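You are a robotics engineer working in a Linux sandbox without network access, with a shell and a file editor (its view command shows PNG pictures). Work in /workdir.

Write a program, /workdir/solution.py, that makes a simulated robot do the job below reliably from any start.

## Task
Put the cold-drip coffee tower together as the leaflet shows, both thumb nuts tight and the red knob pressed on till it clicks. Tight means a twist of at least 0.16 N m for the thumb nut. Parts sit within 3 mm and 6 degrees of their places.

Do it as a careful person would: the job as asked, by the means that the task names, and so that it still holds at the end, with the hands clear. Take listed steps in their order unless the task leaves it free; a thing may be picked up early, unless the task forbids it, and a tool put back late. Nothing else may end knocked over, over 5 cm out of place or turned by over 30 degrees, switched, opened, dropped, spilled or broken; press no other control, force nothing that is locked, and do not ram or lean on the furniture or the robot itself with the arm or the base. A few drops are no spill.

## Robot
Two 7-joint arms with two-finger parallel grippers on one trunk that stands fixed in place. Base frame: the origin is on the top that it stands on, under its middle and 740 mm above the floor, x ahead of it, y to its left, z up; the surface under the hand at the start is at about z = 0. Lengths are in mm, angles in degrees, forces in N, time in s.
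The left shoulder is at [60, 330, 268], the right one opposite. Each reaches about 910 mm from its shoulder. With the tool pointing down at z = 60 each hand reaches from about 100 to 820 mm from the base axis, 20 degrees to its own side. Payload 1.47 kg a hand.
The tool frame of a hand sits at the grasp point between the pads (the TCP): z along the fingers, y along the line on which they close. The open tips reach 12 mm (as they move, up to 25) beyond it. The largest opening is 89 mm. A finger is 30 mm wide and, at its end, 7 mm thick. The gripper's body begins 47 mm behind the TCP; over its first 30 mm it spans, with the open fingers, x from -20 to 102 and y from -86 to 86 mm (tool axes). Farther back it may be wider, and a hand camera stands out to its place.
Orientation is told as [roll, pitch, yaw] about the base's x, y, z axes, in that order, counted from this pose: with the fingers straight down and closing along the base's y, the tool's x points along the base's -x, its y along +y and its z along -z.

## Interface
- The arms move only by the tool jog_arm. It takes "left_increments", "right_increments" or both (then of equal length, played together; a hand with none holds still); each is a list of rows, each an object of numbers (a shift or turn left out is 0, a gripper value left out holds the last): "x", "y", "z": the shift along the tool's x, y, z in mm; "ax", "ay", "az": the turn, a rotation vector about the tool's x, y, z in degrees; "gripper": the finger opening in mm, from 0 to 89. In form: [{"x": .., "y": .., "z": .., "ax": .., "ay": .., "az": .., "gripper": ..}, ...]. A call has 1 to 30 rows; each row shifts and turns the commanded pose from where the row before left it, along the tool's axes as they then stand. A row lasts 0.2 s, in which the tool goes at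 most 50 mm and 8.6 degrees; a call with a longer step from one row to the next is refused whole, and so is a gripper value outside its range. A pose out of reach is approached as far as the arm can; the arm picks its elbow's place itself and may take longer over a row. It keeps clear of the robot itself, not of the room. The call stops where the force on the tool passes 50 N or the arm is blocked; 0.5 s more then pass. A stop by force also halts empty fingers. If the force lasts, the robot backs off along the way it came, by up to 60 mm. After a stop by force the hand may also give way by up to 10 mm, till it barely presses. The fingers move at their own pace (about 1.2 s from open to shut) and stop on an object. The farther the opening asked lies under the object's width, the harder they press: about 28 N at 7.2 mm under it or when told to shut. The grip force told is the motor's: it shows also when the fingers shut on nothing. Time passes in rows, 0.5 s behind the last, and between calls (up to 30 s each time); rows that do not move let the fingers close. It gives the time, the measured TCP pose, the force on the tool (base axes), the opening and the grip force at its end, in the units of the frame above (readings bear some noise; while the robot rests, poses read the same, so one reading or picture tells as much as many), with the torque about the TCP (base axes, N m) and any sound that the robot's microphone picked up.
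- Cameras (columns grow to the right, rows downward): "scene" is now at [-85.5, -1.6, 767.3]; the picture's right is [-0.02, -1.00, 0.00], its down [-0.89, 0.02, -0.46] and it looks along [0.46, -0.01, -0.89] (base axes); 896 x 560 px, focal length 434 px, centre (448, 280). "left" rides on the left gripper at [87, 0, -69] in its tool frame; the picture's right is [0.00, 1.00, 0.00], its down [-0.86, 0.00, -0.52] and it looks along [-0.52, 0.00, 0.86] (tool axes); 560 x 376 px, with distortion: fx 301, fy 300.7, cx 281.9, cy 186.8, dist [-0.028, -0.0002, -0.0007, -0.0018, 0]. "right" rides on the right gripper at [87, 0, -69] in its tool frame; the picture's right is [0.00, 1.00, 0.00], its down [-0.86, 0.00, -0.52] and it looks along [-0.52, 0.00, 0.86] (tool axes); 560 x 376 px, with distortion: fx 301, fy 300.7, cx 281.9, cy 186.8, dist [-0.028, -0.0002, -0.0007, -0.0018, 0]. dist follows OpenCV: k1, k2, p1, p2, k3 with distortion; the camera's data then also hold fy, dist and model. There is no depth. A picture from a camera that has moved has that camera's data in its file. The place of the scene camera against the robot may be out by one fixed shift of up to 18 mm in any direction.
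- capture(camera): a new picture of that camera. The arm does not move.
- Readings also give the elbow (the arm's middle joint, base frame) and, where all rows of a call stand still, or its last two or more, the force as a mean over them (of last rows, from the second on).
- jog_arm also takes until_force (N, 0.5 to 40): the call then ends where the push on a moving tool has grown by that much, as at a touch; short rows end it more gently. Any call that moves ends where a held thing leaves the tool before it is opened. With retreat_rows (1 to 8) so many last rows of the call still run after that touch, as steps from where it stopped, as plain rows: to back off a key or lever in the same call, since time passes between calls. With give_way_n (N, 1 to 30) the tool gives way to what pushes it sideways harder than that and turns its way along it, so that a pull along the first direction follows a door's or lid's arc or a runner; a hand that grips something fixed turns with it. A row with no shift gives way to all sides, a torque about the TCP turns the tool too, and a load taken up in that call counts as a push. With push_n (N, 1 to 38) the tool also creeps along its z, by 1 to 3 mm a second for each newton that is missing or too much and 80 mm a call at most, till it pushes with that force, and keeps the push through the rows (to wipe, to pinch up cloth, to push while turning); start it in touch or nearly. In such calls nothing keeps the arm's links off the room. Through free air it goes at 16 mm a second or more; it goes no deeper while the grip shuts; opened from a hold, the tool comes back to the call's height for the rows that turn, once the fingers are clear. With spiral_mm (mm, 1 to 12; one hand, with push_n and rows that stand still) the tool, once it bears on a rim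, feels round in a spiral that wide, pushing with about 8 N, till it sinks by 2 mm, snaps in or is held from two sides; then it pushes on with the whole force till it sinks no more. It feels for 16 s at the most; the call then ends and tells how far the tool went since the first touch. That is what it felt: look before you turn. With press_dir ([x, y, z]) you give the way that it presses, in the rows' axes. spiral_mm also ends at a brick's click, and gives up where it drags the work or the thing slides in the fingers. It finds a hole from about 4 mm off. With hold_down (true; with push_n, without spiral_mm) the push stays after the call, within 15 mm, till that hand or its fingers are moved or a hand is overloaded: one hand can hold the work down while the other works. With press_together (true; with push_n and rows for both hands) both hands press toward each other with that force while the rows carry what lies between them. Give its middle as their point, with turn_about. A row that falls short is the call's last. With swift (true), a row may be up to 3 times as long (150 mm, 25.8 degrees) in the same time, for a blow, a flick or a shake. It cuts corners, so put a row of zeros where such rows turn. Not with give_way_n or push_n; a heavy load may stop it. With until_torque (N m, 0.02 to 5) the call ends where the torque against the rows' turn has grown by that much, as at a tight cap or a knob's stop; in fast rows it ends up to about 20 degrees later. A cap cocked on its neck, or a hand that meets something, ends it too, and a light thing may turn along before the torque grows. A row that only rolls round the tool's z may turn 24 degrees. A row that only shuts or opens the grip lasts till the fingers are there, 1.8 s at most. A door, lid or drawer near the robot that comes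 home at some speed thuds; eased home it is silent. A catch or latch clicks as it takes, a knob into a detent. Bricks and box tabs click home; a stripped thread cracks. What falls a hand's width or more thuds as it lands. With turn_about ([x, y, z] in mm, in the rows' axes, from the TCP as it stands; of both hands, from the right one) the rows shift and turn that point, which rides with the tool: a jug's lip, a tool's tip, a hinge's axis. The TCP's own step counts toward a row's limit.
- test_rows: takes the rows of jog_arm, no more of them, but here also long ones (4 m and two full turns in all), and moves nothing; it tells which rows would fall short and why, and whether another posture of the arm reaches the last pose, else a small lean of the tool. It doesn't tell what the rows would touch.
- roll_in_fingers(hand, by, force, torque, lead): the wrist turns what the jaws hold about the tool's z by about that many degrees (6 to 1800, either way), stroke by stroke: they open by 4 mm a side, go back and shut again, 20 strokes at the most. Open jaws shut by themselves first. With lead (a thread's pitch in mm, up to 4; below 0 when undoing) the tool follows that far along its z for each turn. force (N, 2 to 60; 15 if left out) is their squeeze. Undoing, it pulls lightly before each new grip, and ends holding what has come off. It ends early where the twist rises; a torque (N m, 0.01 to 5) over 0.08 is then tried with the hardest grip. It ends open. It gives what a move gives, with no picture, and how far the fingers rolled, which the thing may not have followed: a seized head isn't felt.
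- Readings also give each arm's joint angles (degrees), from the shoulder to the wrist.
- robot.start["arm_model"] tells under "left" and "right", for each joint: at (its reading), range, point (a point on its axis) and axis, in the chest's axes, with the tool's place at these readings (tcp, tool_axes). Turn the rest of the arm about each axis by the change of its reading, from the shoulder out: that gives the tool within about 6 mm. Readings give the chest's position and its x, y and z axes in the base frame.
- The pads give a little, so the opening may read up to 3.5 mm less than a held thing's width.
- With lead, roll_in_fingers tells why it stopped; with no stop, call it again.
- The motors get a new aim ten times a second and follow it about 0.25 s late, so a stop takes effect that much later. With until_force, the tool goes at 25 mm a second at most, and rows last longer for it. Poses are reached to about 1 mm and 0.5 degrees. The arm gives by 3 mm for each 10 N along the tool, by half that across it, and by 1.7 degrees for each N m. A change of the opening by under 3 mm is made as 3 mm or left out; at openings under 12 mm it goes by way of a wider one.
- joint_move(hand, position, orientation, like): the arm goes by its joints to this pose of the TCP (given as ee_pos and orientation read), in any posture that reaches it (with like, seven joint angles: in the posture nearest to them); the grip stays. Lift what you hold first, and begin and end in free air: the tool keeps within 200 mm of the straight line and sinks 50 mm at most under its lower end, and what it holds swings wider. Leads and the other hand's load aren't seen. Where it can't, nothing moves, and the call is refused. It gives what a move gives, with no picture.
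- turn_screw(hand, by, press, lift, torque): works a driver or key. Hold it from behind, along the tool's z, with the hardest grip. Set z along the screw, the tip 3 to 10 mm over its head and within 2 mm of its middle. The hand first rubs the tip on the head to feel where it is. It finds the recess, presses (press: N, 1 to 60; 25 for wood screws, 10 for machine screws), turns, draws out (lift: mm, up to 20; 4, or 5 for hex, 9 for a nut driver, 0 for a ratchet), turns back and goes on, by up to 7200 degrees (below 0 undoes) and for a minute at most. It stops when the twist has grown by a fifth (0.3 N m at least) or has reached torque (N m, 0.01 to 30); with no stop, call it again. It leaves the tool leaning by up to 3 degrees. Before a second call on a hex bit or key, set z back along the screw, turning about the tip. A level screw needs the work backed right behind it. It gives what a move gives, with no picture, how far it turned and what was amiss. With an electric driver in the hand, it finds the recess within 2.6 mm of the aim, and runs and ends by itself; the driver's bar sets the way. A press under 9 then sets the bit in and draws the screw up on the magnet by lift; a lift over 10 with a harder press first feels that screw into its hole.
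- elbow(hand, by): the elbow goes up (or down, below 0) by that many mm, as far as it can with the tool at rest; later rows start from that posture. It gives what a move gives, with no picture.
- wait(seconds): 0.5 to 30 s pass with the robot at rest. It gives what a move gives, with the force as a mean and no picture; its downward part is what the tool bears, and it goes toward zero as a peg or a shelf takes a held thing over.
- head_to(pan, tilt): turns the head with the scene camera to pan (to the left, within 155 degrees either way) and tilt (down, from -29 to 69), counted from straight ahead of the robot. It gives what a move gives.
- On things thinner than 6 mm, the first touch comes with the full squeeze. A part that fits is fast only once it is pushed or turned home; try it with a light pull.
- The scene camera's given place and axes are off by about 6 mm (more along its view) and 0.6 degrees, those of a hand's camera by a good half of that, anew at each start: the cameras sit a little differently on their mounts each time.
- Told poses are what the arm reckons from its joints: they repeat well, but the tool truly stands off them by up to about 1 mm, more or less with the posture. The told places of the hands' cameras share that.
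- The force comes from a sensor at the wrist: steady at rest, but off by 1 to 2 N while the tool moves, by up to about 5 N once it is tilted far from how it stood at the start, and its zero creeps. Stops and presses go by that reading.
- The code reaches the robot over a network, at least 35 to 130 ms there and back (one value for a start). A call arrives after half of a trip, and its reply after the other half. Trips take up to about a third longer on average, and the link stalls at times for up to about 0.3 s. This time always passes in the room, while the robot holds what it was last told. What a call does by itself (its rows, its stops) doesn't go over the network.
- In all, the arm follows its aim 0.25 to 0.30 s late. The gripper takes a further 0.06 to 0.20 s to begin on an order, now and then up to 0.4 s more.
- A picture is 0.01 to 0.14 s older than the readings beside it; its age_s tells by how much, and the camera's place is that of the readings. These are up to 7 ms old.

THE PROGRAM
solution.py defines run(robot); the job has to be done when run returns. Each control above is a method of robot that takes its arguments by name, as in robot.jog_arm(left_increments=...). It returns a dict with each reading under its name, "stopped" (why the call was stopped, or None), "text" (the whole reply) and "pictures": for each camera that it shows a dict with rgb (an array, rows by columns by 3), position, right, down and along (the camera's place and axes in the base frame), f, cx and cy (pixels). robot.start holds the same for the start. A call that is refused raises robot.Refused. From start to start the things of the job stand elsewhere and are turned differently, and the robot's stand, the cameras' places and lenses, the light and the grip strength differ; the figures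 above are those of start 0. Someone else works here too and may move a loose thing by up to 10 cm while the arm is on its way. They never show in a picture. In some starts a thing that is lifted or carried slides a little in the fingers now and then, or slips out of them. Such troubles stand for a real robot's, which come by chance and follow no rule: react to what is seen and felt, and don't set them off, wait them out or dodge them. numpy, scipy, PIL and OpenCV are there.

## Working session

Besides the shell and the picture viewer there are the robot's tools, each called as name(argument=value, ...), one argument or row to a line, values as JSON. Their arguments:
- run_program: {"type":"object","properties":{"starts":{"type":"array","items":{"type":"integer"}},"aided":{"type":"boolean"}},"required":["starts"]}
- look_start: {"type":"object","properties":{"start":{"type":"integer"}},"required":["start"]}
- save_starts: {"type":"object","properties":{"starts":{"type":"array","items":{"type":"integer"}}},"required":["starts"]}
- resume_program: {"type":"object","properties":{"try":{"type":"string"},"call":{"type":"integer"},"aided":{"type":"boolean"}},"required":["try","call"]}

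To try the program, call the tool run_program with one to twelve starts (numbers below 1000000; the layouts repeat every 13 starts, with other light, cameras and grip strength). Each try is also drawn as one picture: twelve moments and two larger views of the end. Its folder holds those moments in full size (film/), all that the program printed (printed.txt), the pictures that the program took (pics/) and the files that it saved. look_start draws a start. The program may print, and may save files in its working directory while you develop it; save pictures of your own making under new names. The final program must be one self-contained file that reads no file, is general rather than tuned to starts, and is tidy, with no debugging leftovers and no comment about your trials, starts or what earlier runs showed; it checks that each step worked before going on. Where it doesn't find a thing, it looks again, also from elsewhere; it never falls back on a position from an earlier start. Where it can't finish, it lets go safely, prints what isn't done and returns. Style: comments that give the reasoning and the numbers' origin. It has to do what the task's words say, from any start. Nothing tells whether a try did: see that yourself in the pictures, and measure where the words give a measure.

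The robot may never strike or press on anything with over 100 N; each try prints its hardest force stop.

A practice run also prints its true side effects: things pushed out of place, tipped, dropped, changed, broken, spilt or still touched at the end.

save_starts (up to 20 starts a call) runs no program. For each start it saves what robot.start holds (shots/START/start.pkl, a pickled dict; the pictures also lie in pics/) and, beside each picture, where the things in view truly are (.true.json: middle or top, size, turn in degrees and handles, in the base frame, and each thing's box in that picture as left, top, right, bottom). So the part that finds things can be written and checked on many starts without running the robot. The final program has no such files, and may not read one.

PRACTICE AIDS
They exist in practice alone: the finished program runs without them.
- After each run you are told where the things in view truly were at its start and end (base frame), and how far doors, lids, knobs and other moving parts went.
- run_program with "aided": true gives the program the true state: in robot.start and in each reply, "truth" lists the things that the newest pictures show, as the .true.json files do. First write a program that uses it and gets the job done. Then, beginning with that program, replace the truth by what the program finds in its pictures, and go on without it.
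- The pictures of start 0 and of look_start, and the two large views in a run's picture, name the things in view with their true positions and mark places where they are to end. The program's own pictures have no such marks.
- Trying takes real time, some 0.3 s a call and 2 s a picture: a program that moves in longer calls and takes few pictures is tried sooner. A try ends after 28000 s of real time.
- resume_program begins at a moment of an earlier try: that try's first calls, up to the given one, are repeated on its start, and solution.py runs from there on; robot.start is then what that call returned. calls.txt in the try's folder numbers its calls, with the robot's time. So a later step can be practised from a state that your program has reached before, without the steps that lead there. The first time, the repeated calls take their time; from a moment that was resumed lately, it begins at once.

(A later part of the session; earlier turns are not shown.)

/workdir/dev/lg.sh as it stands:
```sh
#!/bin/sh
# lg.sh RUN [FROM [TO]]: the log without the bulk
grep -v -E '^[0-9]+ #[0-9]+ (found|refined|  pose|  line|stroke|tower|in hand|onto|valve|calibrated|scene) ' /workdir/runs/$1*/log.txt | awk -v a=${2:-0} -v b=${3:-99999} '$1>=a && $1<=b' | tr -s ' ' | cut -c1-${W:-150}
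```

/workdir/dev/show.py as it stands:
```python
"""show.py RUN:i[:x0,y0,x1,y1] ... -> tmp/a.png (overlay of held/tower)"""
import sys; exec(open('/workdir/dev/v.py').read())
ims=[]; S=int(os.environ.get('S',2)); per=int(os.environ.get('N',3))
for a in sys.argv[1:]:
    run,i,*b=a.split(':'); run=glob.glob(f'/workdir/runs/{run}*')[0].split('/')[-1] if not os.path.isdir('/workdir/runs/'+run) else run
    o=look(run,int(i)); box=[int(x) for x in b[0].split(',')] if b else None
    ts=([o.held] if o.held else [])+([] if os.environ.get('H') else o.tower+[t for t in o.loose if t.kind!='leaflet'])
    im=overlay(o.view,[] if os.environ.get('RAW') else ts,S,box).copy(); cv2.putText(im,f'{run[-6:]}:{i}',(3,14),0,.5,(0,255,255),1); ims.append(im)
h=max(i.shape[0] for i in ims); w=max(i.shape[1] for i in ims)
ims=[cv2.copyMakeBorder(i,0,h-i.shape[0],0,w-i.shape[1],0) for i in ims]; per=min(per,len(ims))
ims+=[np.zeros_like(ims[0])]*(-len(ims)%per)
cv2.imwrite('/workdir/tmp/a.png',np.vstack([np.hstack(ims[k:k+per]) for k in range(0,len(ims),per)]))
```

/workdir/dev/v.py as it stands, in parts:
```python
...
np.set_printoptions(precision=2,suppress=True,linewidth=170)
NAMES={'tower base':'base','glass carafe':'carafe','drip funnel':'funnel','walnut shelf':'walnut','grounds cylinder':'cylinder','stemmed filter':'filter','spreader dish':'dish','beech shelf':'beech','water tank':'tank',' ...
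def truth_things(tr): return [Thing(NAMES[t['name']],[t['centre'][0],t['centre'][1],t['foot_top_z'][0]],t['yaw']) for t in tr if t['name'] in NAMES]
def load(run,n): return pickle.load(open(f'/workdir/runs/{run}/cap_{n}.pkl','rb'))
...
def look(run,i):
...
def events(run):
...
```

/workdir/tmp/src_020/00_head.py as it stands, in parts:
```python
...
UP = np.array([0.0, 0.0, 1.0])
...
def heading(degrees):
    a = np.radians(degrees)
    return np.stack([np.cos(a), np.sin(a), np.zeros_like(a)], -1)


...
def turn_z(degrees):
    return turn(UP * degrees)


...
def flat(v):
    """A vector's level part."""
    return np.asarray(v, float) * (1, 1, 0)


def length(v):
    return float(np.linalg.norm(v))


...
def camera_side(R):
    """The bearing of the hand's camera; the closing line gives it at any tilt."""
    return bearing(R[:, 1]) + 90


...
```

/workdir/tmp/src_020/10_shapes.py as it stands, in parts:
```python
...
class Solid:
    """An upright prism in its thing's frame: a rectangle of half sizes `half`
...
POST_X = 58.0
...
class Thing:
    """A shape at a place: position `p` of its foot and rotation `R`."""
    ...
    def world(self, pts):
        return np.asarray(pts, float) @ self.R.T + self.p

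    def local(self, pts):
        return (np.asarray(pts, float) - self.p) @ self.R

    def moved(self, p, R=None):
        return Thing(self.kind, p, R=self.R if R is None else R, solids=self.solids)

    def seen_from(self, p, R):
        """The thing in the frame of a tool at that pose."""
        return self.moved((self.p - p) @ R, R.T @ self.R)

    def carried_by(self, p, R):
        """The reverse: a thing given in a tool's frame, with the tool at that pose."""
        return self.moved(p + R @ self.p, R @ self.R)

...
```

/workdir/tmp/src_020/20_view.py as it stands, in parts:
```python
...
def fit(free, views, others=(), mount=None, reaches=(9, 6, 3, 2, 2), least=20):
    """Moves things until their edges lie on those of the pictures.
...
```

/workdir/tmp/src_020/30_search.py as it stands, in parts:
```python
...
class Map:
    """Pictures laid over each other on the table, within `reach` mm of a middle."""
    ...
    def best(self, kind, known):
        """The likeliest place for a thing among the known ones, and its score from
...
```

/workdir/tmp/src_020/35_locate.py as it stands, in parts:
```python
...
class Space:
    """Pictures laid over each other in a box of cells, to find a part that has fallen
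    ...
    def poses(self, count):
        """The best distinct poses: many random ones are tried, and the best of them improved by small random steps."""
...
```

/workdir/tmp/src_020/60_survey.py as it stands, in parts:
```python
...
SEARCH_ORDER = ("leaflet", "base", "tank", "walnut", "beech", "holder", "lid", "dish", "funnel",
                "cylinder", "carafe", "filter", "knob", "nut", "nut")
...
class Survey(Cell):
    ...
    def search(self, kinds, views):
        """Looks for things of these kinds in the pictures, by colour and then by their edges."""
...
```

View /workdir/tmp/a.png

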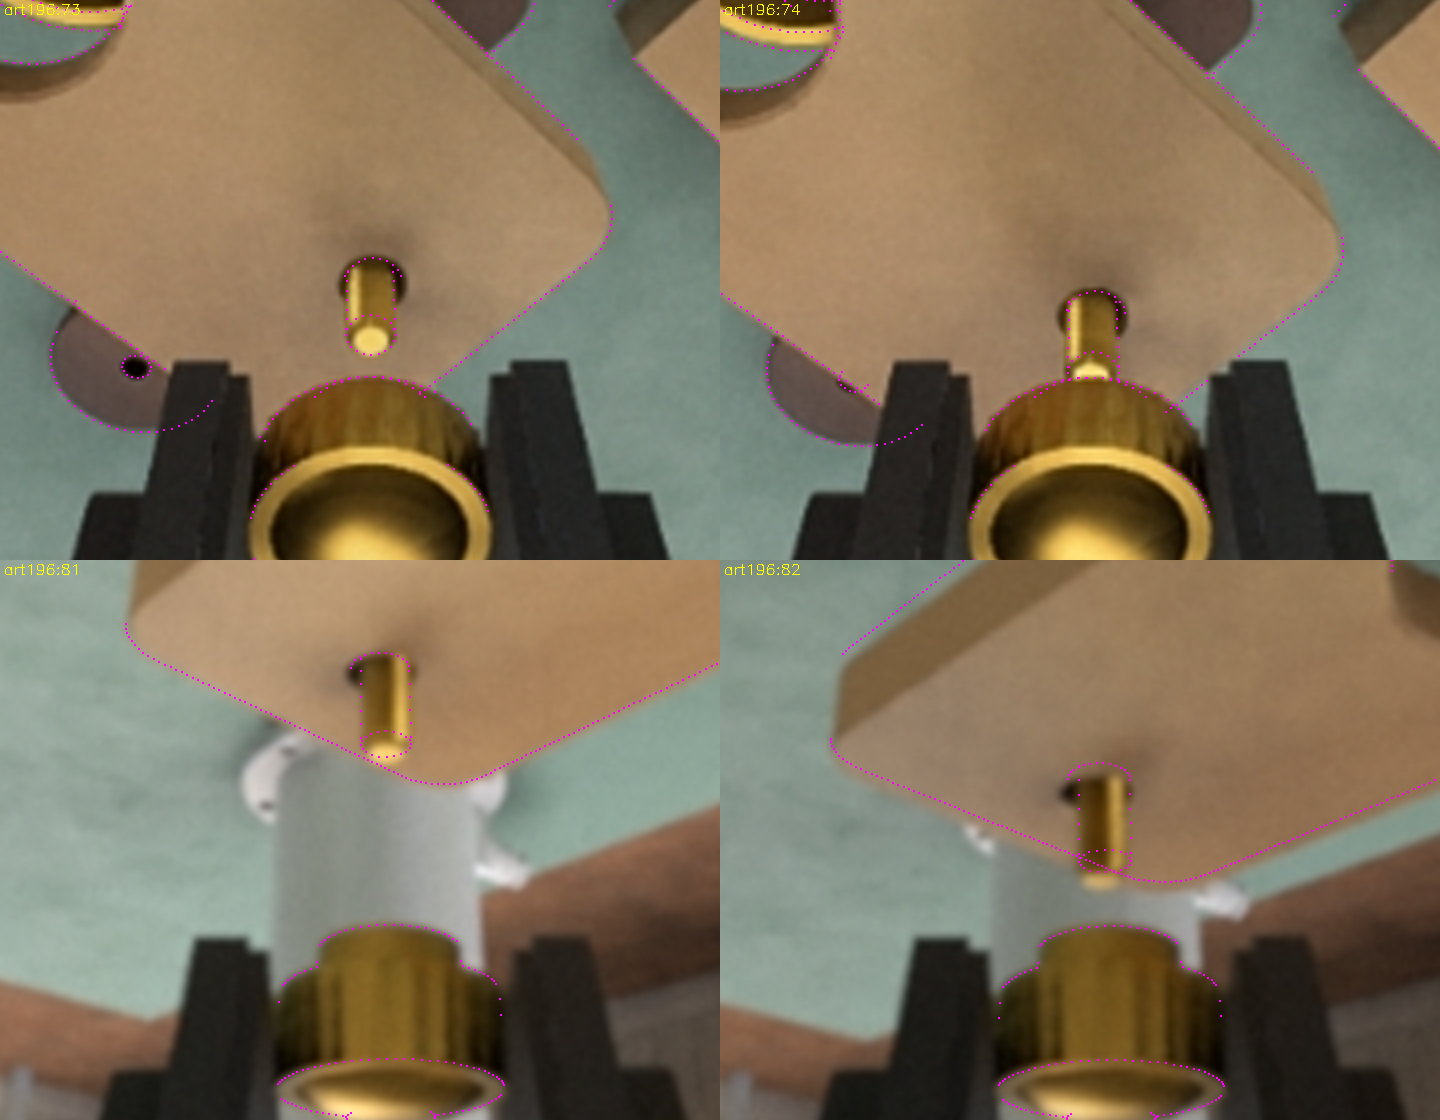

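```bash
cd /workdir; cat > dev/t_nut.py <<'E'
"""aiming error of the nut: seated tool position against several estimates of the post"""
exec(open('/workdir/dev/v.py').read())
cases=[]
for run in sorted(glob.glob('/workdir/runs/0[12][0-9]*')):
    run=run.split('/')[-1]
    if run<'015' or not os.path.exists(f'/workdir/runs/{run}/log.txt'): continue
    on=None
    for i,what,kind,l in events(run):
        if what=='place': on=dict(run=run,i=i,tilt=float(l.split('[')[1].split()[0]),downs=[]) if kind=='nut' else None
        if on and what=='down': on['downs'].append((float(l.split()[4]),np.array(l.split('[')[1].split(']')[0].split(),float)))
        if on and what=='check': on['check']=float(l.split()[3]); cases.append(on); on=None
        if what=='TROUBLE': on=None
def moved_tower(o):
    base=o.tower[0]; b=base.moved(base.p); fit([(b,(3,3,.3,.1,.1,1))],[o.view],o.tower[1:]+o.loose+[o.held],reaches=(6,4,3,2,2))
    riders=[p.seen_from(base.p,base.R) for p in o.tower]
    for p,r in zip(o.tower,riders): m=r.carried_by(flat(b.p),turn_z(b.yaw)); p.p,p.R=m.p,m.R
for c in cases:
    os_=[look(c['run'],c['i']+k) for k in (1,2)]; o=os_[1]; p,R=o.pose
    fit([(o.held,(1.2,.7,.3,.3,.3,0))],[o.view],o.tower,reaches=(4,3,2,2))
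    H=o.held.p-p; end=c['downs'][-1][1]+H; cam=heading(camera_side(R)); side=np.cross(UP,cam)
    out=''
    for o in os_:
        moved_tower(o); base=o.tower[0]; x=POST_X*np.sign(base.local(end)[0]); q=base.world((x,0,0))
        beech=next(t for t in o.tower if t.kind=='beech')
        tip=Thing('tip',q,solids=[Solid('brass',206,216.3,2.93)])
        s,=fit([(tip,(1.5,1.5,.05,0,0,0))],[o.view],o.tower[1:]+[o.held],reaches=(5,3,2,2))
        b=beech.moved(beech.p); s2,=fit([(b,(1.5,1.5,1,.1,.1,.5))],[o.view],[t for t in o.tower if t is not beech]+[o.held],reaches=(7,5,3,2,2))
        h=b.world((POST_X*np.sign(b.local(end)[0]),0,0))
        out+=' | base %5.2f %5.2f tip %5.2f %5.2f beech %5.2f %5.2f dz %5.2f'%((end-q)@cam,(end-q)@side,(end-tip.p)@cam,(end-tip.p)@side,(end-h)@cam,(end-h)@side,b.p[2]-196)
    print(c['run'][-3:],'%3d %3d %5.2f %5.2f c%.2f'%(c['i'],c['tilt'],c['downs'][0][0],c['downs'][-1][0],c['check']),out)
E
python3 dev/t_nut.py
```

```text
130  75 -15  0.65  0.65 c0.74  | base -157.62 -250.95 tip -158.21 -250.91 beech -157.38 -251.46 dz  0.59 | base -157.31 -250.60 tip -157.36 -250.57 beech -157.27 -251.34 dz  0.70
130  81   0 -1.07 -1.07 c0.73  | base -223.86 190.78 tip -223.86 190.78 beech -224.05 190.45 dz  0.80 | base -223.47 190.99 tip -223.47 190.99 beech -223.80 190.55 dz  0.90
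135  89   0  0.46  0.46 c0.66  | base -284.11 230.80 tip -285.01 230.97 beech -284.14 230.76 dz  0.74 | base -284.04 230.68 tip -285.19 230.67 beech -284.09 230.61 dz  0.49
135  95 -30  0.19  0.19 c0.63  | base -312.80 -214.39 tip -312.80 -214.39 beech -312.79 -214.48 dz  1.46 | base -312.76 -214.88 tip -312.76 -214.88 beech -312.92 -214.77 dz  1.50
139 103   0 -0.35 -0.35 c0.79  | base -220.25 173.13 tip -220.71 174.69 beech -220.52 173.84 dz  0.90 | base -219.90 173.10 tip -220.30 174.72 beech -220.17 173.97 dz  0.83
139 109   0  0.06  0.06 c0.73  | base -189.87 209.52 tip -190.40 209.85 beech -190.82 210.16 dz  0.36 | base -190.41 209.34 tip -191.80 209.48 beech -190.78 210.14 dz  0.49
143  72 -15  4.20 -0.67 c0.71  | base -0.78 -0.05 tip -1.67 -0.26 beech -1.54 -0.57 dz  0.91 | base -1.07  0.08 tip -1.09  0.04 beech -1.75 -0.58 dz  1.01
143  86   0  3.73  0.03 c0.39  | base -0.50  0.39 tip -0.68  0.31 beech -0.96  0.72 dz  0.75 | base -0.65  0.35 tip -2.44  0.45 beech -1.27  0.62 dz  0.62
145  76   0  0.38  0.38 c0.79  | base -0.24 -0.29 tip -0.92 -0.13 beech -0.15  0.19 dz  0.52 | base -0.05 -0.22 tip -1.42  0.03 beech -0.17  0.32 dz  0.56
145  84 -15  0.51  0.51 c0.80  | base -0.26 -0.07 tip -0.48 -0.01 beech -0.07  0.43 dz  0.60 | base -0.29  0.01 tip -0.93  0.01 beech -0.22  0.48 dz  0.56
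146  85   0  0.30  0.30 c0.63  | base -0.34 -0.21 tip -0.96 -0.02 beech -1.07 -0.06 dz  0.83 | base -0.40 -0.72 tip -1.69 -1.07 beech -1.09 -0.46 dz  0.71
146  93   0  0.47  0.47 c0.68  | base  0.20 -0.11 tip -0.27 -0.39 beech -0.42 -0.01 dz  0.59 | base  0.00 -0.21 tip -1.42 -0.86 beech -0.56 -0.19 dz  0.67
148  73   0  0.34  0.34 c0.78  | base -0.93  0.18 tip -1.21  0.00 beech -1.50 -0.73 dz  0.52 | base -0.35 -0.19 tip -2.02 -0.22 beech -1.29 -1.02 dz  0.69
148  81 -30  4.40 -1.33 c0.68  | base -0.79  0.23 tip -1.42  0.02 beech -1.56 -0.60 dz  1.08 | base -0.48  0.27 tip -0.40  0.48 beech -1.79 -0.56 dz  1.15
174 118 -30  4.36 -0.92 c0.77  | base -0.84  0.31 tip -0.71  0.28 beech -1.03  0.46 dz  1.21 | base -0.88  0.48 tip -1.35  0.55 beech -1.14  0.53 dz  0.95
174 149   0  4.10 -1.79 c0.61  | base  0.07 -0.04 tip -0.57 -0.09 beech -0.20 -0.29 dz  1.05 | base -0.03  0.14 tip -0.37 -0.09 beech -0.02 -0.26 dz  1.52
178 120   0  0.45  0.45 c0.81  | base -0.78  0.09 tip -1.18  0.03 beech -0.59  0.33 dz  0.48 | base -0.62 -0.01 tip -1.82  0.11 beech -0.74  0.44 dz  0.67
178 146   0  4.13 -2.77 c0.31  | base  0.73 -0.22 tip -0.58 -0.47 beech -0.04 -0.07 dz  0.88 | base  0.34 -0.41 tip -0.94 -0.58 beech -0.46 -0.33 dz  0.58
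196  72   0  3.88 -0.62 c0.76  | base -0.57  0.05 tip -2.20  0.11 beech -1.31  0.31 dz  0.77 | base -0.76 -0.26 tip -2.28 -0.27 beech -1.56  0.20 dz  1.04
196  80 -30  5.05 -3.95 c0.11  | base  2.44  0.67 tip  2.53  0.65 beech  2.90 -0.15 dz  1.65 | base  3.66  0.50 tip  3.90  0.64 beech  3.22 -0.29 dz  1.84
196 137   0  5.03 -3.77 c0.11  | base  2.21  5.79 tip  0.52  5.90 beech  1.64  6.39 dz  0.68 | base  2.60  6.06 tip  1.39  5.92 beech  1.53  6.51 dz  0.61
199  85   0  0.79  0.79 c0.85  | base -0.50  0.00 tip -0.68  0.08 beech -0.32  0.79 dz  0.87 | base -0.17 -0.09 tip -0.93 -0.02 beech -0.15  0.63 dz  1.14
199  93 -30  0.59  0.59 c0.73  | base -1.20 -0.04 tip -1.79  0.01 beech -1.39 -0.33 dz  0.92 | base -0.69 -0.11 tip -1.89 -0.10 beech -1.49 -0.57 dz  0.82
201  68 -15  4.46  0.19 c0.79  | base -0.60 -0.14 tip -0.41 -0.20 beech -0.75 -0.17 dz  0.78 | base -0.56 -0.19 tip -1.54 -0.39 beech -0.73 -0.34 dz  0.91
201  76   0  4.19 -0.91 c0.35  | base -0.14  0.55 tip -1.20  0.49 beech -0.71  1.26 dz  0.99 | base -0.08  0.49 tip -1.59  0.80 beech -0.62  1.06 dz  0.68
202  68   0  2.40  1.57 c0.59  | base -0.69 -2.26 tip -0.43 -2.35 beech -1.55 -2.17 dz  1.16 | base -0.58 -2.23 tip -1.30 -2.28 beech -1.07 -1.69 dz  1.20
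202  79   0  3.52 -1.10 c0.85  | base  0.56  0.56 tip  0.08  0.54 beech  0.58  0.83 dz  0.86 | base  0.21  0.13 tip  0.06  0.10 beech  0.75  0.61 dz  0.99
```

```bash
cd /workdir; cat dev/wire.py; for r in 020_start196 020_start201 020_start202; do echo == $r; grep -E -B1 -A1 "push_n': (10|7)," runs/$r/wire.txt | python3 -c "
import sys,re
for l in sys.stdin:
    if l.startswith('--'): print(); continue
    h='left' if 'left_inc' in l else 'right'
    g=lambda k:(re.search(h+'_'+k+r': ([^|]*)',l) or [0,''])[1]
    if g('grip_width').strip()[:2] in('23','24'): print(l.split('->')[0][30:90],g('ee_pos'),g('orientation'),g('force'),g('wrist_torque'),g('grip_width'))
" | grep . | head -24; done; sh dev/lg.sh 020_start201 780 900
```

```text
import sys,re
run,pat=sys.argv[1:3]
for l in open(f'/workdir/runs/{run}/wire.txt'):
    if re.search(pat,l):
        head,_,t=l.strip().partition(' -> '); side='left' if 'left' in head else 'right' if 'right' in head else ''
        keep=[]
        for x in t.split(' | '):
            if re.match(r'(chest|head pan|stops so far|\w+ joints allow|\w+_elbow|\w+_joint angles|\w+_mean force)',x): continue
            if re.match('(left|right)_',x):
                if side and not x.startswith(side): continue
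                x=x.split('_',1)[1]
            keep.append(x)
        print(re.sub(r"'(position|orientation|like)': \[[^]]*\],? ?",'',head)[:90],'->',' | '.join(keep))
== 020_start196
ght_increments': 13}  [332.9, -60.1, 245.7]  [-0.1, -0.2, -135.1]  [0.6, 0.3, 0.8]  [-0.07, 0.11, 0.0]  23.1 
dir': [0.0034906514152237317, 0.0017453177327606355, 0.99999 [332.4, -61.1, 241.7]  [0.0, 0.4, -135.0]  [-0.4, 0.9, 10.2]  [-0.01, 0.12, 0.01]  23.1 
ght_increments': 6}  [332.3, -61.1, 241.2]  [-0.1, 0.6, -135.0]  [3.9, 3.4, -1.9]  [0.04, 0.04, 0.02]  23.1 
ft_increments': 12}  [341.3, 44.7, 248.0]  [-0.1, -29.9, 135.0]  [0.1, -1.2, 0.4]  [0.15, -0.02, -0.07]  23.9 
dir': [0.49848773975383026, 0.0015130194862223167, 0.8668954 [342.5, 43.6, 243.0]  [0.5, -30.7, 134.6]  [0.2, -0.6, 10.5]  [0.24, 0.11, -0.07]  23.9 
ft_increments': 6}  [344.0, 42.6, 238.8]  [0.3, -30.7, 134.7]  [3.3, -2.5, 15.0]  [0.29, 0.05, -0.09]  23.1 
ght_increments': 12}  [331.4, 55.3, 245.8]  [0.0, 0.0, -125.0]  [1.5, -0.5, 1.0]  [0.01, 0.26, -0.02]  23.9 
dir': [0.0, 0.0, 0.9999999999999999], 'give_way_n': 1, 'righ [331.8, 55.6, 245.4]  [0.0, 0.6, -124.9]  [1.2, 0.2, 10.1]  [0.03, 0.23, -0.02]  23.5 
ght_increments': 9}  [332.1, 55.2, 243.8]  [-0.1, 0.2, -125.1]  [1.5, -0.5, 0.8]  [0.02, 0.24, -0.02]  23.5 
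ght_increments': 9}  [331.2, 54.6, 243.8]  [0.1, -0.2, -125.1]  [1.0, -0.9, 1.1]  [0.08, 0.19, -0.02]  23.5 
ir': [0.003490651415223733, -0.001745317732760636, 0.9999923 [328.5, 54.3, 243.6]  [-0.1, 0.2, -126.0]  [2.7, -3.4, 8.1]  [-0.03, 0.15, -0.02]  23.5 
ght_increments': 8}  [327.5, 54.7, 243.6]  [0.2, 0.4, -125.2]  [1.5, -0.4, 0.8]  [0.04, 0.18, -0.02]  23.5 
ght_increments': 12}  [330.8, 56.0, 243.7]  [0.1, -0.3, -124.2]  [1.0, -0.6, 1.3]  [0.03, 0.18, -0.02]  23.5 
dir': [0.00523596383141958, -0.0017453044413689104, 0.999984 [331.0, 56.3, 243.7]  [0.1, 0.1, -124.2]  [1.0, -0.8, 9.7]  [-0.03, 0.18, -0.02]  23.5 
ght_increments': 8}  [330.3, 55.6, 243.3]  [0.1, 0.2, -124.2]  [1.6, 0.0, 0.7]  [-0.01, 0.19, -0.02]  23.5 
ght_increments': 8}  [330.4, 55.6, 243.3]  [-0.1, -0.3, -124.2]  [0.9, -0.6, 1.5]  [0.01, 0.18, -0.02]  23.5 
ir': [0.00523596383141958, 0.0017453044413689104, 0.99998476 [327.4, 60.3, 237.2]  [0.1, 0.0, -123.9]  [0.9, -0.2, 1.3]  [0.03, 0.16, -0.03]  23.1 
ght_increments': 4}  [327.6, 60.8, 237.0]  [0.2, 0.1, -123.9]  [-0.4, -1.5, 7.2]  [-0.06, 0.17, -0.04]  23.1 
== 020_start201
ght_increments': 13}  [331.0, -108.7, 246.4]  [-0.1, -14.9, -139.9]  [0.6, 0.2, -0.4]  [-0.01, 0.06, -0.02]  23.2 
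dir': [0.25713279315469617, 0.0016866435833651078, 0.9663746 [330.6, -108.9, 242.2]  [-0.1, -15.4, -139.9]  [1.5, -0.1, 9.2]  [-0.06, 0.06, 0.0]  23.2 
ght_increments': 6}  [330.3, -109.5, 242.1]  [-0.2, -15.2, -139.9]  [1.7, 1.6, -0.4]  [0.03, -0.03, 0.0]  23.2 
ght_increments': 12}  [324.7, 1.1, 245.9]  [0.0, 0.0, -130.0]  [-0.2, -0.8, -0.2]  [0.0, 0.05, 0.0]  24.0 
dir': [0.0, 0.0, 1.0], 'give_way_n': 1, 'right_increments':  [324.3, 1.4, 241.4]  [-0.1, 0.4, -129.9]  [-0.7, 0.2, 10.8]  [-0.06, 0.0, 0.04]  23.2 
ght_increments': 6}  [324.0, 1.3, 240.8]  [-0.2, 0.6, -129.9]  [2.7, 4.3, -2.7]  [0.01, -0.03, 0.03]  23.2 
== 020_start202
ft_increments': 12}  [324.4, -8.3, 243.5]  [-0.2, -0.1, 129.7]  [0.3, 0.3, 0.0]  [-0.06, 0.05, -0.01]  23.2 
dir': [0.0017453283658983092, 0.0034906460986589443, 0.99999 [324.3, -8.2, 243.4]  [-0.2, 0.3, 130.1]  [0.0, -0.3, 8.6]  [-0.11, 0.02, -0.02]  23.2 
ft_increments': 8}  [323.5, -8.6, 243.2]  [-0.1, 0.1, 130.0]  [0.9, -1.9, -0.8]  [-0.1, 0.04, 0.0]  23.2 
ft_increments': 11}  [322.2, -9.3, 243.3]  [-0.1, -0.8, 129.9]  [0.8, 0.6, -0.2]  [-0.06, 0.1, 0.0]  23.2 
dir': [0.01396218033914527, 0.0017451582382867533, 0.9999010 [322.2, -9.2, 243.2]  [-0.1, -0.6, 129.8]  [-0.2, 0.2, 10.0]  [-0.04, 0.07, -0.02]  23.2 
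ft_increments': 8}  [322.2, -9.0, 242.7]  [-0.1, -0.4, 129.8]  [3.2, -2.7, -1.6]  [-0.1, 0.07, 0.0]  23.2 
ght_increments': 13}  [326.0, 108.8, 245.0]  [-0.2, -0.1, -119.9]  [0.1, -0.4, 0.0]  [-0.05, 0.07, -0.01]  23.6 
dir': [0.0017453283658983084, 0.003490646098658944, 0.999992 [325.8, 108.8, 241.2]  [0.1, 0.4, -119.9]  [0.3, 0.5, 10.1]  [-0.08, 0.1, -0.02]  23.2 
ght_increments': 6}  [325.8, 109.0, 240.4]  [0.1, 0.5, -119.9]  [0.5, 0.5, 0.7]  [-0.06, 0.06, -0.02]  23.2 
837 #72 pull 0.04 True 119.15 [ 0. 0. -0.2] -0.11
841 #72 pulled [1. 1.3 0.1] 0.25
846 #73 nut 0.65 0.45 [-59.17 0.01 206.29]
846 #73 STEP 8 0
846 #73 plan nut right [ 0. 0. 24. 350. 44.] 9.30 True
856 #75 hover 0.66 [ 346.73 -360.56 0.01] -0.00
867 #76 held 0.64 [-0.26 0.04 30.13] 0.09 24.00
870 #76 place [ 0. 0. 24. 50. 36.] 7.96
891 #78 down True 4.19 [324.7 1.1 245.9] [-0.2 -0.8 -0.2]
898 #78 down True -0.91 [324. 1.3 240.8] [ 2.7 4.3 -2.7]
```

```bash
cd /workdir; awk '/STEP 7 0/{f=1} /STEP 8/{f=0} f' runs/020_start202/log.txt | grep -v -E 'found|refined|  pose' | tr -s ' ' | cut -c1-130; S=4 N=3 python3 dev/show.py 020_start202:68:210,150,350,290 020_start202:70:210,150,350,290 020_start202:71:210,150,350,290  020_start202:72:210,150,350,290 020_start202:73:210,150,350,290 020_start201:79:210,110,350,250
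```

```text
648 #65 STEP 7 0
648 #65 plan nut left [ 0. 0. 24. 290. 44.] 9.82 True
673 #67 hover 0.57 [243.27 -75.16 0. ] 0.00
686 #68 held 0.75 [ 0.32 0.02 29.51] -0.20 23.60
690 #68 place [ 0. 0. 24. 310. 36.] 7.93
696 #69 in hand [0.91 0.88 0.72 0.81] [-0.92 -0.08 -0.07] [ 0. 0. -0.]
696 #69 tower 0.70 [325.25 49.12 0.01] 90.02
702 #70 in hand [0.9 0.77 0.16 0.73] [ 0.01 -0.01 -0.03] [ 0. 0. -0.]
702 #70 tower 0.78 [325.35 49.18 0.01] 89.82
707 #70 line 0 [-0.11 0.08 0.1 ] 0.00
709 #70 down True 2.40 [324.4 -8.3 243.5] [0.3 0.3 0. ]
716 #70 down True 2.11 [323.5 -8.6 243.2] [ 0.9 -1.9 -0.8]
717 #71 in hand [0.78 0.6 0.19 0.59] [-0.01 -0.03 -0. ] [ 0. 0. -0.]
720 #71 down True 2.10 [323.1 -8.7 243.2] [ 1.1 -2.1 -0.8]
723 #72 in hand [0.78 0.64 0.2 0.71] [ 0.1 -0.06 -0.02] [ 0.01 0.02 -0. ]
723 #72 tower 0.59 [323.23 47.94 0.03] 89.44
730 #72 line 2 [ 0.05 -0.34 0.23] 0.00
733 #72 down True 2.17 [322.2 -9.3 243.3] [ 0.8 0.6 -0.2]
740 #72 down True 1.57 [322.2 -9. 242.7] [ 3.2 -2.7 -1.6]
747 #73 tower 0.78 [323.23 47.78 0.01] 89.46
747 #73 check 0.59 [-57. 0.56 211.84] 0.17
754 #74 tower 0.00 [323.23 47.78 0. ] 89.46
767 #75 stroke 0 False -138.55 [ 0.31 0.72 -0.72] [-1. 3.1 0. ] [-0.03 0.03 0.02]
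778 #75 stroke 1 False -138.44 [ 0.41 0.52 -1.02] [ 2.2 2.2 -0.5] [-0.03 -0.01 0.02]
791 #75 stroke 2 False -138.63 [ 0.21 0.62 -1.12] [-0.7 3.8 0.2] [-0.12 0.08 0.02]
803 #75 stroke 3 False -138.20 [-0.09 0.62 -1.42] [-1.4 2.7 0. ] [-0.02 0.1 0.01]
815 #75 stroke 4 False -138.31 [ 0.01 0.62 -0.62] [0. 0.7 1.6] [0.02 0.08 0.02]
827 #75 stroke 5 False -138.06 [ 0.71 0.42 -0.22] [1.9 1.4 1.4] [0.06 0.1 0.01]
838 #75 stroke 6 False -138.74 [ 0.41 0.52 -0.62] [ 2.3 2.9 -0.6] [-0.11 0.09 0.02]
849 #75 stroke 7 True -99.08 [ 0.61 0.72 -0.92] [ 0.3 1.4 -1.1] [-0.03 0.03 -0.15]
860 #75 pull 0.01 True 136.11 [ 1.3 -0.4 -0.6] -0.14
863 #75 pulled [-1.5 3.6 0.2] 0.24
868 #76 nut 0.74 0.17 [-57.45 0.43 205.99]
```

View /workdir/tmp/a.png

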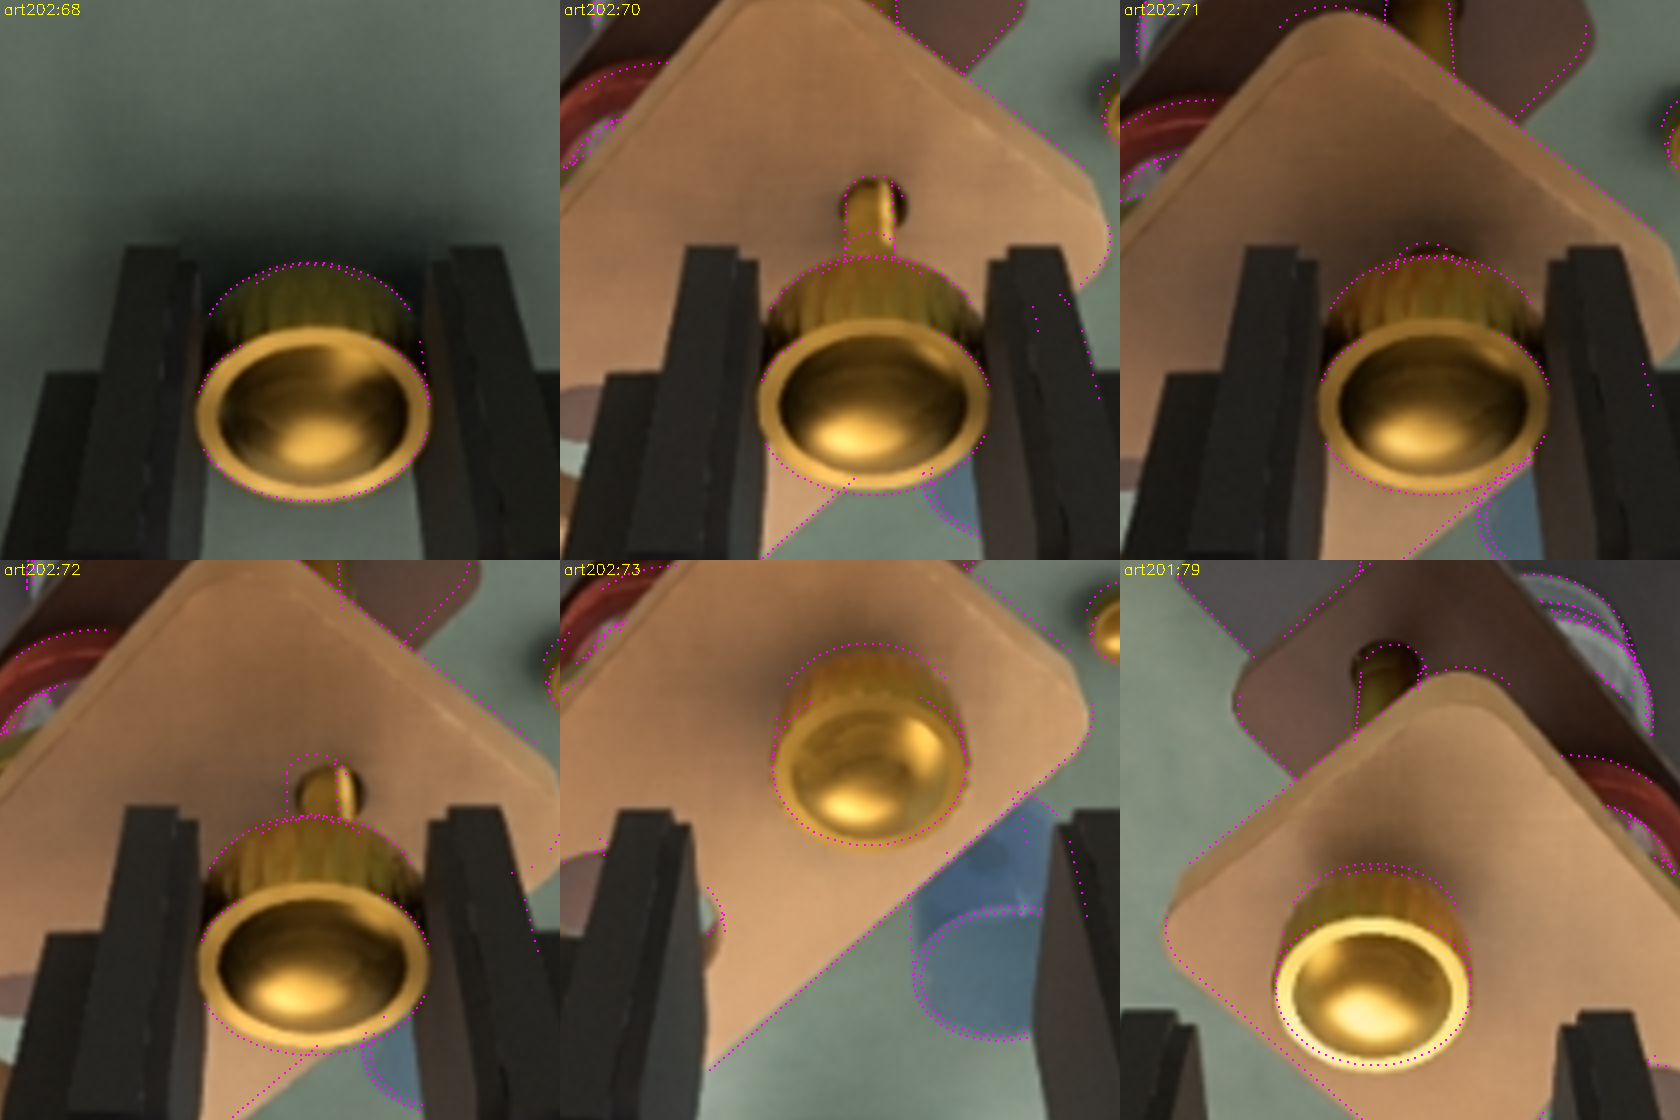

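```bash
cd /workdir; cat > tmp/t1.py <<'E'
exec(open('/workdir/dev/v.py').read())
last=None
for k in range(76,193):
    d=pickle.load(open(f'/workdir/runs/020_start196/look_{k:03d}.pkl','rb'))
    n=[(t['centre'],t['tilt']) for t in d['truth'] or [] if t['name']=='thumb nut' and length(np.subtract(t['centre'],(332,-61,215)))>5]
    if n and n!=last: print(k,round(d['state']['t']),n); last=n
E
python3 tmp/t1.py; grep -n "fell short" runs/020_start196/log.txt; python3 dev/wire.py 020_start196 . | awk '/t: 9[5-9][0-9]\.|t: 100[0-9]\./' | cut -c1-330 | tail -22
```

```text
76 661 [([90.0, 225.0, 9.0], 0), ([332.0, -61.0, 221.0], 0)]
77 758 [([90.0, 225.0, 9.0], 0)]
81 795 [([332.0, 54.0, 251.0], 0)]
82 800 [([333.0, 52.0, 236.0], 0)]
83 818 [([355.0, 30.0, 215.0], 180)]
99 942 [([223.0, -57.0, 70.0], 78)]
100 969 [([186.0, 4.0, 12.0], 90)]
137 1220 [([187.0, 4.0, 12.0], 90)]
138 1229 [([332.0, 56.0, 254.0], 90)]
139 1234 [([331.0, 56.0, 239.0], 90)]
140 1247 [([331.0, 54.0, 229.0], 91)]
141 1270 [([326.0, 54.0, 236.0], 90)]
142 1285 [([330.0, 55.0, 229.0], 91)]
143 1309 [([113.0, 219.0, 12.0], 90)]
144 1317 [([95.0, 226.0, 12.0], 90)]
247:1000 #101 TROUBLE the right hand fell short []
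jog_arm {'right_increments': 1} -> t: 964.8 | ee_pos: [207.7, -506.0, 539.7] | orientation: [0.0, 0.2, 130.3] | force: [1.1, 0.2, 0.7] | wrist_torque: [-0.03, 0.15, 0.0] | grip_width: 88.8 | gripper_force: 0.2
joint_move {'hand': 'right', } -> t: 966.6 | ee_pos: [354.5, -331.9, 385.5] | orientation: [-6.1, -5.5, 128.6] | force: [1.4, 0.4, 0.3] | wrist_torque: [-0.06, 0.19, 0.03] | grip_width: 88.8 | gripper_force: 0.0
joint_move {'hand': 'right', } -> t: 968.3 | ee_pos: [258.6, -125.6, 211.5] | orientation: [0.1, -14.8, 118.7] | force: [1.2, 0.9, -0.4] | wrist_torque: [-0.12, 0.16, 0.06] | grip_width: 88.8 | gripper_force: 0.0
wait {'seconds': 0.5} -> t: 969.4 | ee_pos: [208.0, 506.0, 539.7] | orientation: [0.0, -0.1, -130.1] | force: [-0.1, -0.7, 0.3] | wrist_torque: [0.13, 0.0, -0.02] | grip_width: 88.8 | gripper_force: 0.0 | ee_pos: [258.9, -124.5, 211.5] | orientation: [0.1, -14.9, 118.8] | force: [1.4, 0.8, 0.1] | wrist_torque: [-0.11, 0.18, 0.07
joint_move {'hand': 'right', } -> t: 971.4 | ee_pos: [355.1, -334.7, 386.8] | orientation: [-6.2, -5.4, 128.5] | force: [1.0, 0.5, 0.1] | wrist_torque: [-0.09, 0.13, 0.02] | grip_width: 88.8 | gripper_force: 0.0
joint_move {'hand': 'right', } -> t: 973.1 | ee_pos: [207.7, -506.5, 540.5] | orientation: [-0.1, -0.1, 130.2] | force: [1.4, 0.0, 0.4] | wrist_torque: [0.01, 0.21, 0.0] | grip_width: 88.8 | gripper_force: 0.0
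jog_arm {'left_increments': 1} -> t: 973.9 | ee_pos: [208.1, 506.0, 539.7] | orientation: [0.0, -0.1, -130.1] | force: [0.0, -0.7, 0.4] | wrist_torque: [0.13, 0.0, -0.02] | grip_width: 88.8 | gripper_force: 0.1
joint_move {'hand': 'left', } -> t: 975.8 | ee_pos: [354.9, 332.9, 385.3] | orientation: [6.1, -5.5, -128.7] | force: [0.0, -0.8, 0.0] | wrist_torque: [0.13, -0.01, -0.02] | grip_width: 88.8 | gripper_force: 0.0
joint_move {'hand': 'left', } -> t: 977.4 | ee_pos: [259.0, 126.0, 210.1] | orientation: [0.0, -14.8, -118.3] | force: [-0.1, -0.8, 0.3] | wrist_torque: [0.14, -0.02, -0.02] | grip_width: 88.8 | gripper_force: 0.0
wait {'seconds': 0.5} -> t: 978.5 | ee_pos: [259.5, 126.1, 210.1] | orientation: [0.1, -14.9, -118.3] | force: [-0.1, -0.4, 0.1] | wrist_torque: [0.08, -0.01, -0.02] | grip_width: 88.8 | gripper_force: 0.1 | ee_pos: [208.0, -506.3, 540.3] | orientation: [0.1, -0.2, 130.3] | force: [1.4, -0.1, 0.5] | wrist_torque: [0.01, 0.2, -0.
joint_move {'hand': 'left', } -> t: 980.6 | ee_pos: [354.3, 331.4, 386.5] | orientation: [6.5, -5.4, -128.6] | force: [0.0, -0.5, 0.1] | wrist_torque: [0.1, 0.01, -0.02] | grip_width: 88.8 | gripper_force: 0.0
joint_move {'hand': 'left', } -> t: 982.4 | ee_pos: [207.5, 506.7, 540.0] | orientation: [0.0, -0.1, -129.9] | force: [-0.1, -0.5, 0.1] | wrist_torque: [0.1, -0.01, -0.02] | grip_width: 88.8 | gripper_force: 0.1
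joint_move {'hand': 'right', } -> t: 992.5 | ee_pos: [373.2, -384.2, 446.4] | orientation: [2.2, -10.0, 178.5] | force: [1.5, 0.4, 0.0] | wrist_torque: [-0.06, 0.22, 0.0] | grip_width: 88.8 | gripper_force: 0.1
joint_move {'hand': 'right', } -> t: 994.1 | ee_pos: [373.8, -136.6, 329.4] | orientation: [3.0, -19.9, -131.0] | force: [1.9, 0.1, 0.7] | wrist_torque: [0.02, 0.24, -0.09] | grip_width: 88.8 | gripper_force: 0.0
joint_move {'hand': 'right', } -> t: 996.5 | ee_pos: [170.8, 32.9, 204.7] | orientation: [0.2, -30.0, -78.2] | force: [1.4, -0.4, 1.3] | wrist_torque: [0.14, 0.19, -0.1] | grip_width: 88.8 | gripper_force: 0.1
jog_arm {'right_increments': 5} -> t: 998.7 | ee_pos: [174.0, 46.5, 112.0] | orientation: [0.2, -30.0, -78.2] | force: [1.4, -0.3, 1.3] | wrist_torque: [0.14, 0.19, -0.1] | grip_width: 88.8 | gripper_force: 0.1 | right hand out of reach, approached as far as the arm can: row 4 (row 4: the arm would meet the other arm; short by 9
jog_arm {'right_increments': 2} -> t: 999.5 | ee_pos: [174.1, 46.6, 112.1] | orientation: [0.2, -30.0, -78.2] | force: [1.5, -0.3, 1.3] | wrist_torque: [0.14, 0.2, -0.11] | grip_width: 88.8 | gripper_force: 0.0 | right hand out of reach, approached as far as the arm can: row 1 (row 1: the arm would meet the other arm; short by 1
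jog_arm {'right_increments': 2} -> t: 1000.4 | ee_pos: [174.1, 46.6, 112.1] | orientation: [0.2, -30.0, -78.2] | force: [1.5, -0.3, 1.2] | wrist_torque: [0.14, 0.2, -0.11] | grip_width: 88.8 | gripper_force: 0.0 | right hand out of reach, approached as far as the arm can: row 1 (row 1: the arm would meet the other arm; short by 
jog_arm {'right_increments': 5} -> t: 1002.3 | ee_pos: [168.6, 28.2, 211.9] | orientation: [0.2, -30.0, -78.2] | force: [1.5, -0.6, 1.2] | wrist_torque: [0.17, 0.19, -0.11] | grip_width: 88.8 | gripper_force: 0.1
joint_move {'hand': 'right', } -> t: 1004.8 | ee_pos: [368.5, -138.3, 333.3] | orientation: [3.5, -20.0, -131.4] | force: [1.5, 0.0, 0.2] | wrist_torque: [0.02, 0.19, -0.07] | grip_width: 88.8 | gripper_force: 0.0
joint_move {'hand': 'right', } -> t: 1007.2 | ee_pos: [369.9, -380.9, 447.5] | orientation: [3.4, -9.6, 178.2] | force: [1.5, 0.4, 0.3] | wrist_torque: [-0.06, 0.2, -0.01] | grip_width: 88.8 | gripper_force: 0.1
joint_move {'hand': 'right', } -> t: 1008.8 | ee_pos: [207.8, -506.0, 539.8] | orientation: [-0.1, 0.0, 130.0] | force: [1.2, 0.0, 0.7] | wrist_torque: [0.0, 0.18, -0.01] | grip_width: 88.8 | gripper_force: 0.1
```

```bash
cd /workdir; cat > tmp/t2.py <<'E'
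exec(open('/workdir/dev/v.py').read())
import resource
rss=lambda:resource.getrusage(resource.RUSAGE_SELF).ru_maxrss//1024
print('start',rss())
os_=[look('020_start205',k) for k in range(24)]; print('views',rss(),[o.side[0] for o in os_])
m=Map([o.view for o in os_[4:]]); known=list(os_[-1].tower)
t0=time.time()
for kind in SEARCH_ORDER[2:]:
    s,t=m.best(kind,known); known.append(t); print(kind,round(s,2),t.p,rss(),end='; ')
print(time.time()-t0)
sp=Space('nut',[o.view for o in os_[8:]],known,(-100,-700,-3),(950,700,80),6.0); print(rss()); sp.poses(30); print(rss())
sp=Space('nut',[o.view for o in os_[8:13]],known,(200,-135,-3),(470,135,390),3.0); print(rss()); sp.poses(30); print(rss())
E
python3 tmp/t2.py
```

```text
start 79
views 509 ['s', 's', 'l', 'r', 'l', 'l', 'l', 'l', 'l', 'l', 'r', 'r', 'r', 'r', 'r', 'r', 's', 's', 'l', 'r', 'l', 'l', 'r', 'r']
tank 0.24 [257.5 -62.5   0. ] 624; walnut 0.88 [220. 290.   0.] 663; beech 0.74 [ 247.5 -127.5    0. ] 663; holder 0.52 [420.  -92.5   0. ] 743; lid 0.87 [112.5 -90.    0. ] 781; dish 0.79 [425.  307.5   0. ] 781; funnel 0.83 [155. 105.   0.] 781; cylinder 0.8 [452.5 147.5   0. ] 820; carafe 0.35 [322.5 480.    0. ] 902; filter 0.76 [ 47.5 242.5   0. ] 939; knob 0.88 [207.5  42.5   0. ] 939; nut 0.82 [455.  75.   0.] 939; nut 0.74 [ 410.  -217.5    0. ] 939; 9.659338474273682
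1010
1193
1193
1218
```

```bash
cd /workdir; ls; wc -l src/*; cat build.sh; cat tmp/ed.py; free -m; nproc
```

```text
__pycache__
build.sh
dev
pics
runs
shots
solution.py
src
start0
tmp
    83 src/00_head.py
   200 src/10_shapes.py
   268 src/20_view.py
    95 src/30_search.py
   151 src/35_locate.py
   229 src/40_arm.py
   133 src/50_cell.py
   186 src/60_survey.py
   213 src/70_plan.py
   174 src/75_handle.py
   237 src/80_build.py
   183 src/90_job.py
  2152 total
#!/bin/sh
# sh build.sh [dev [STATE.pkl|- [EXTRA.py]]]
cd /workdir
if [ "$1" = dev ]; then cat src/*.py dev/hook.py > solution.py
  if [ -n "$2" ] && [ "$2" != - ]; then echo "RESUME='$(base64 -w0 $2)'" >> solution.py; fi
  if [ -n "$3" ]; then cat $3 >> solution.py; fi
else cat src/*.py | python3 dev/strip.py > solution.py; fi
python3 -m py_compile solution.py
def sub(f,a,b,n=1):
    s=open('/workdir/src/'+f).read(); assert s.count(a)==n,(f,a,s.count(a)); open('/workdir/src/'+f,'w').write(s.replace(a,b))
               total        used        free      shared  buff/cache   available
Mem:            3984         351        3485          13         376        3632
Swap:              0           0           0
2
```

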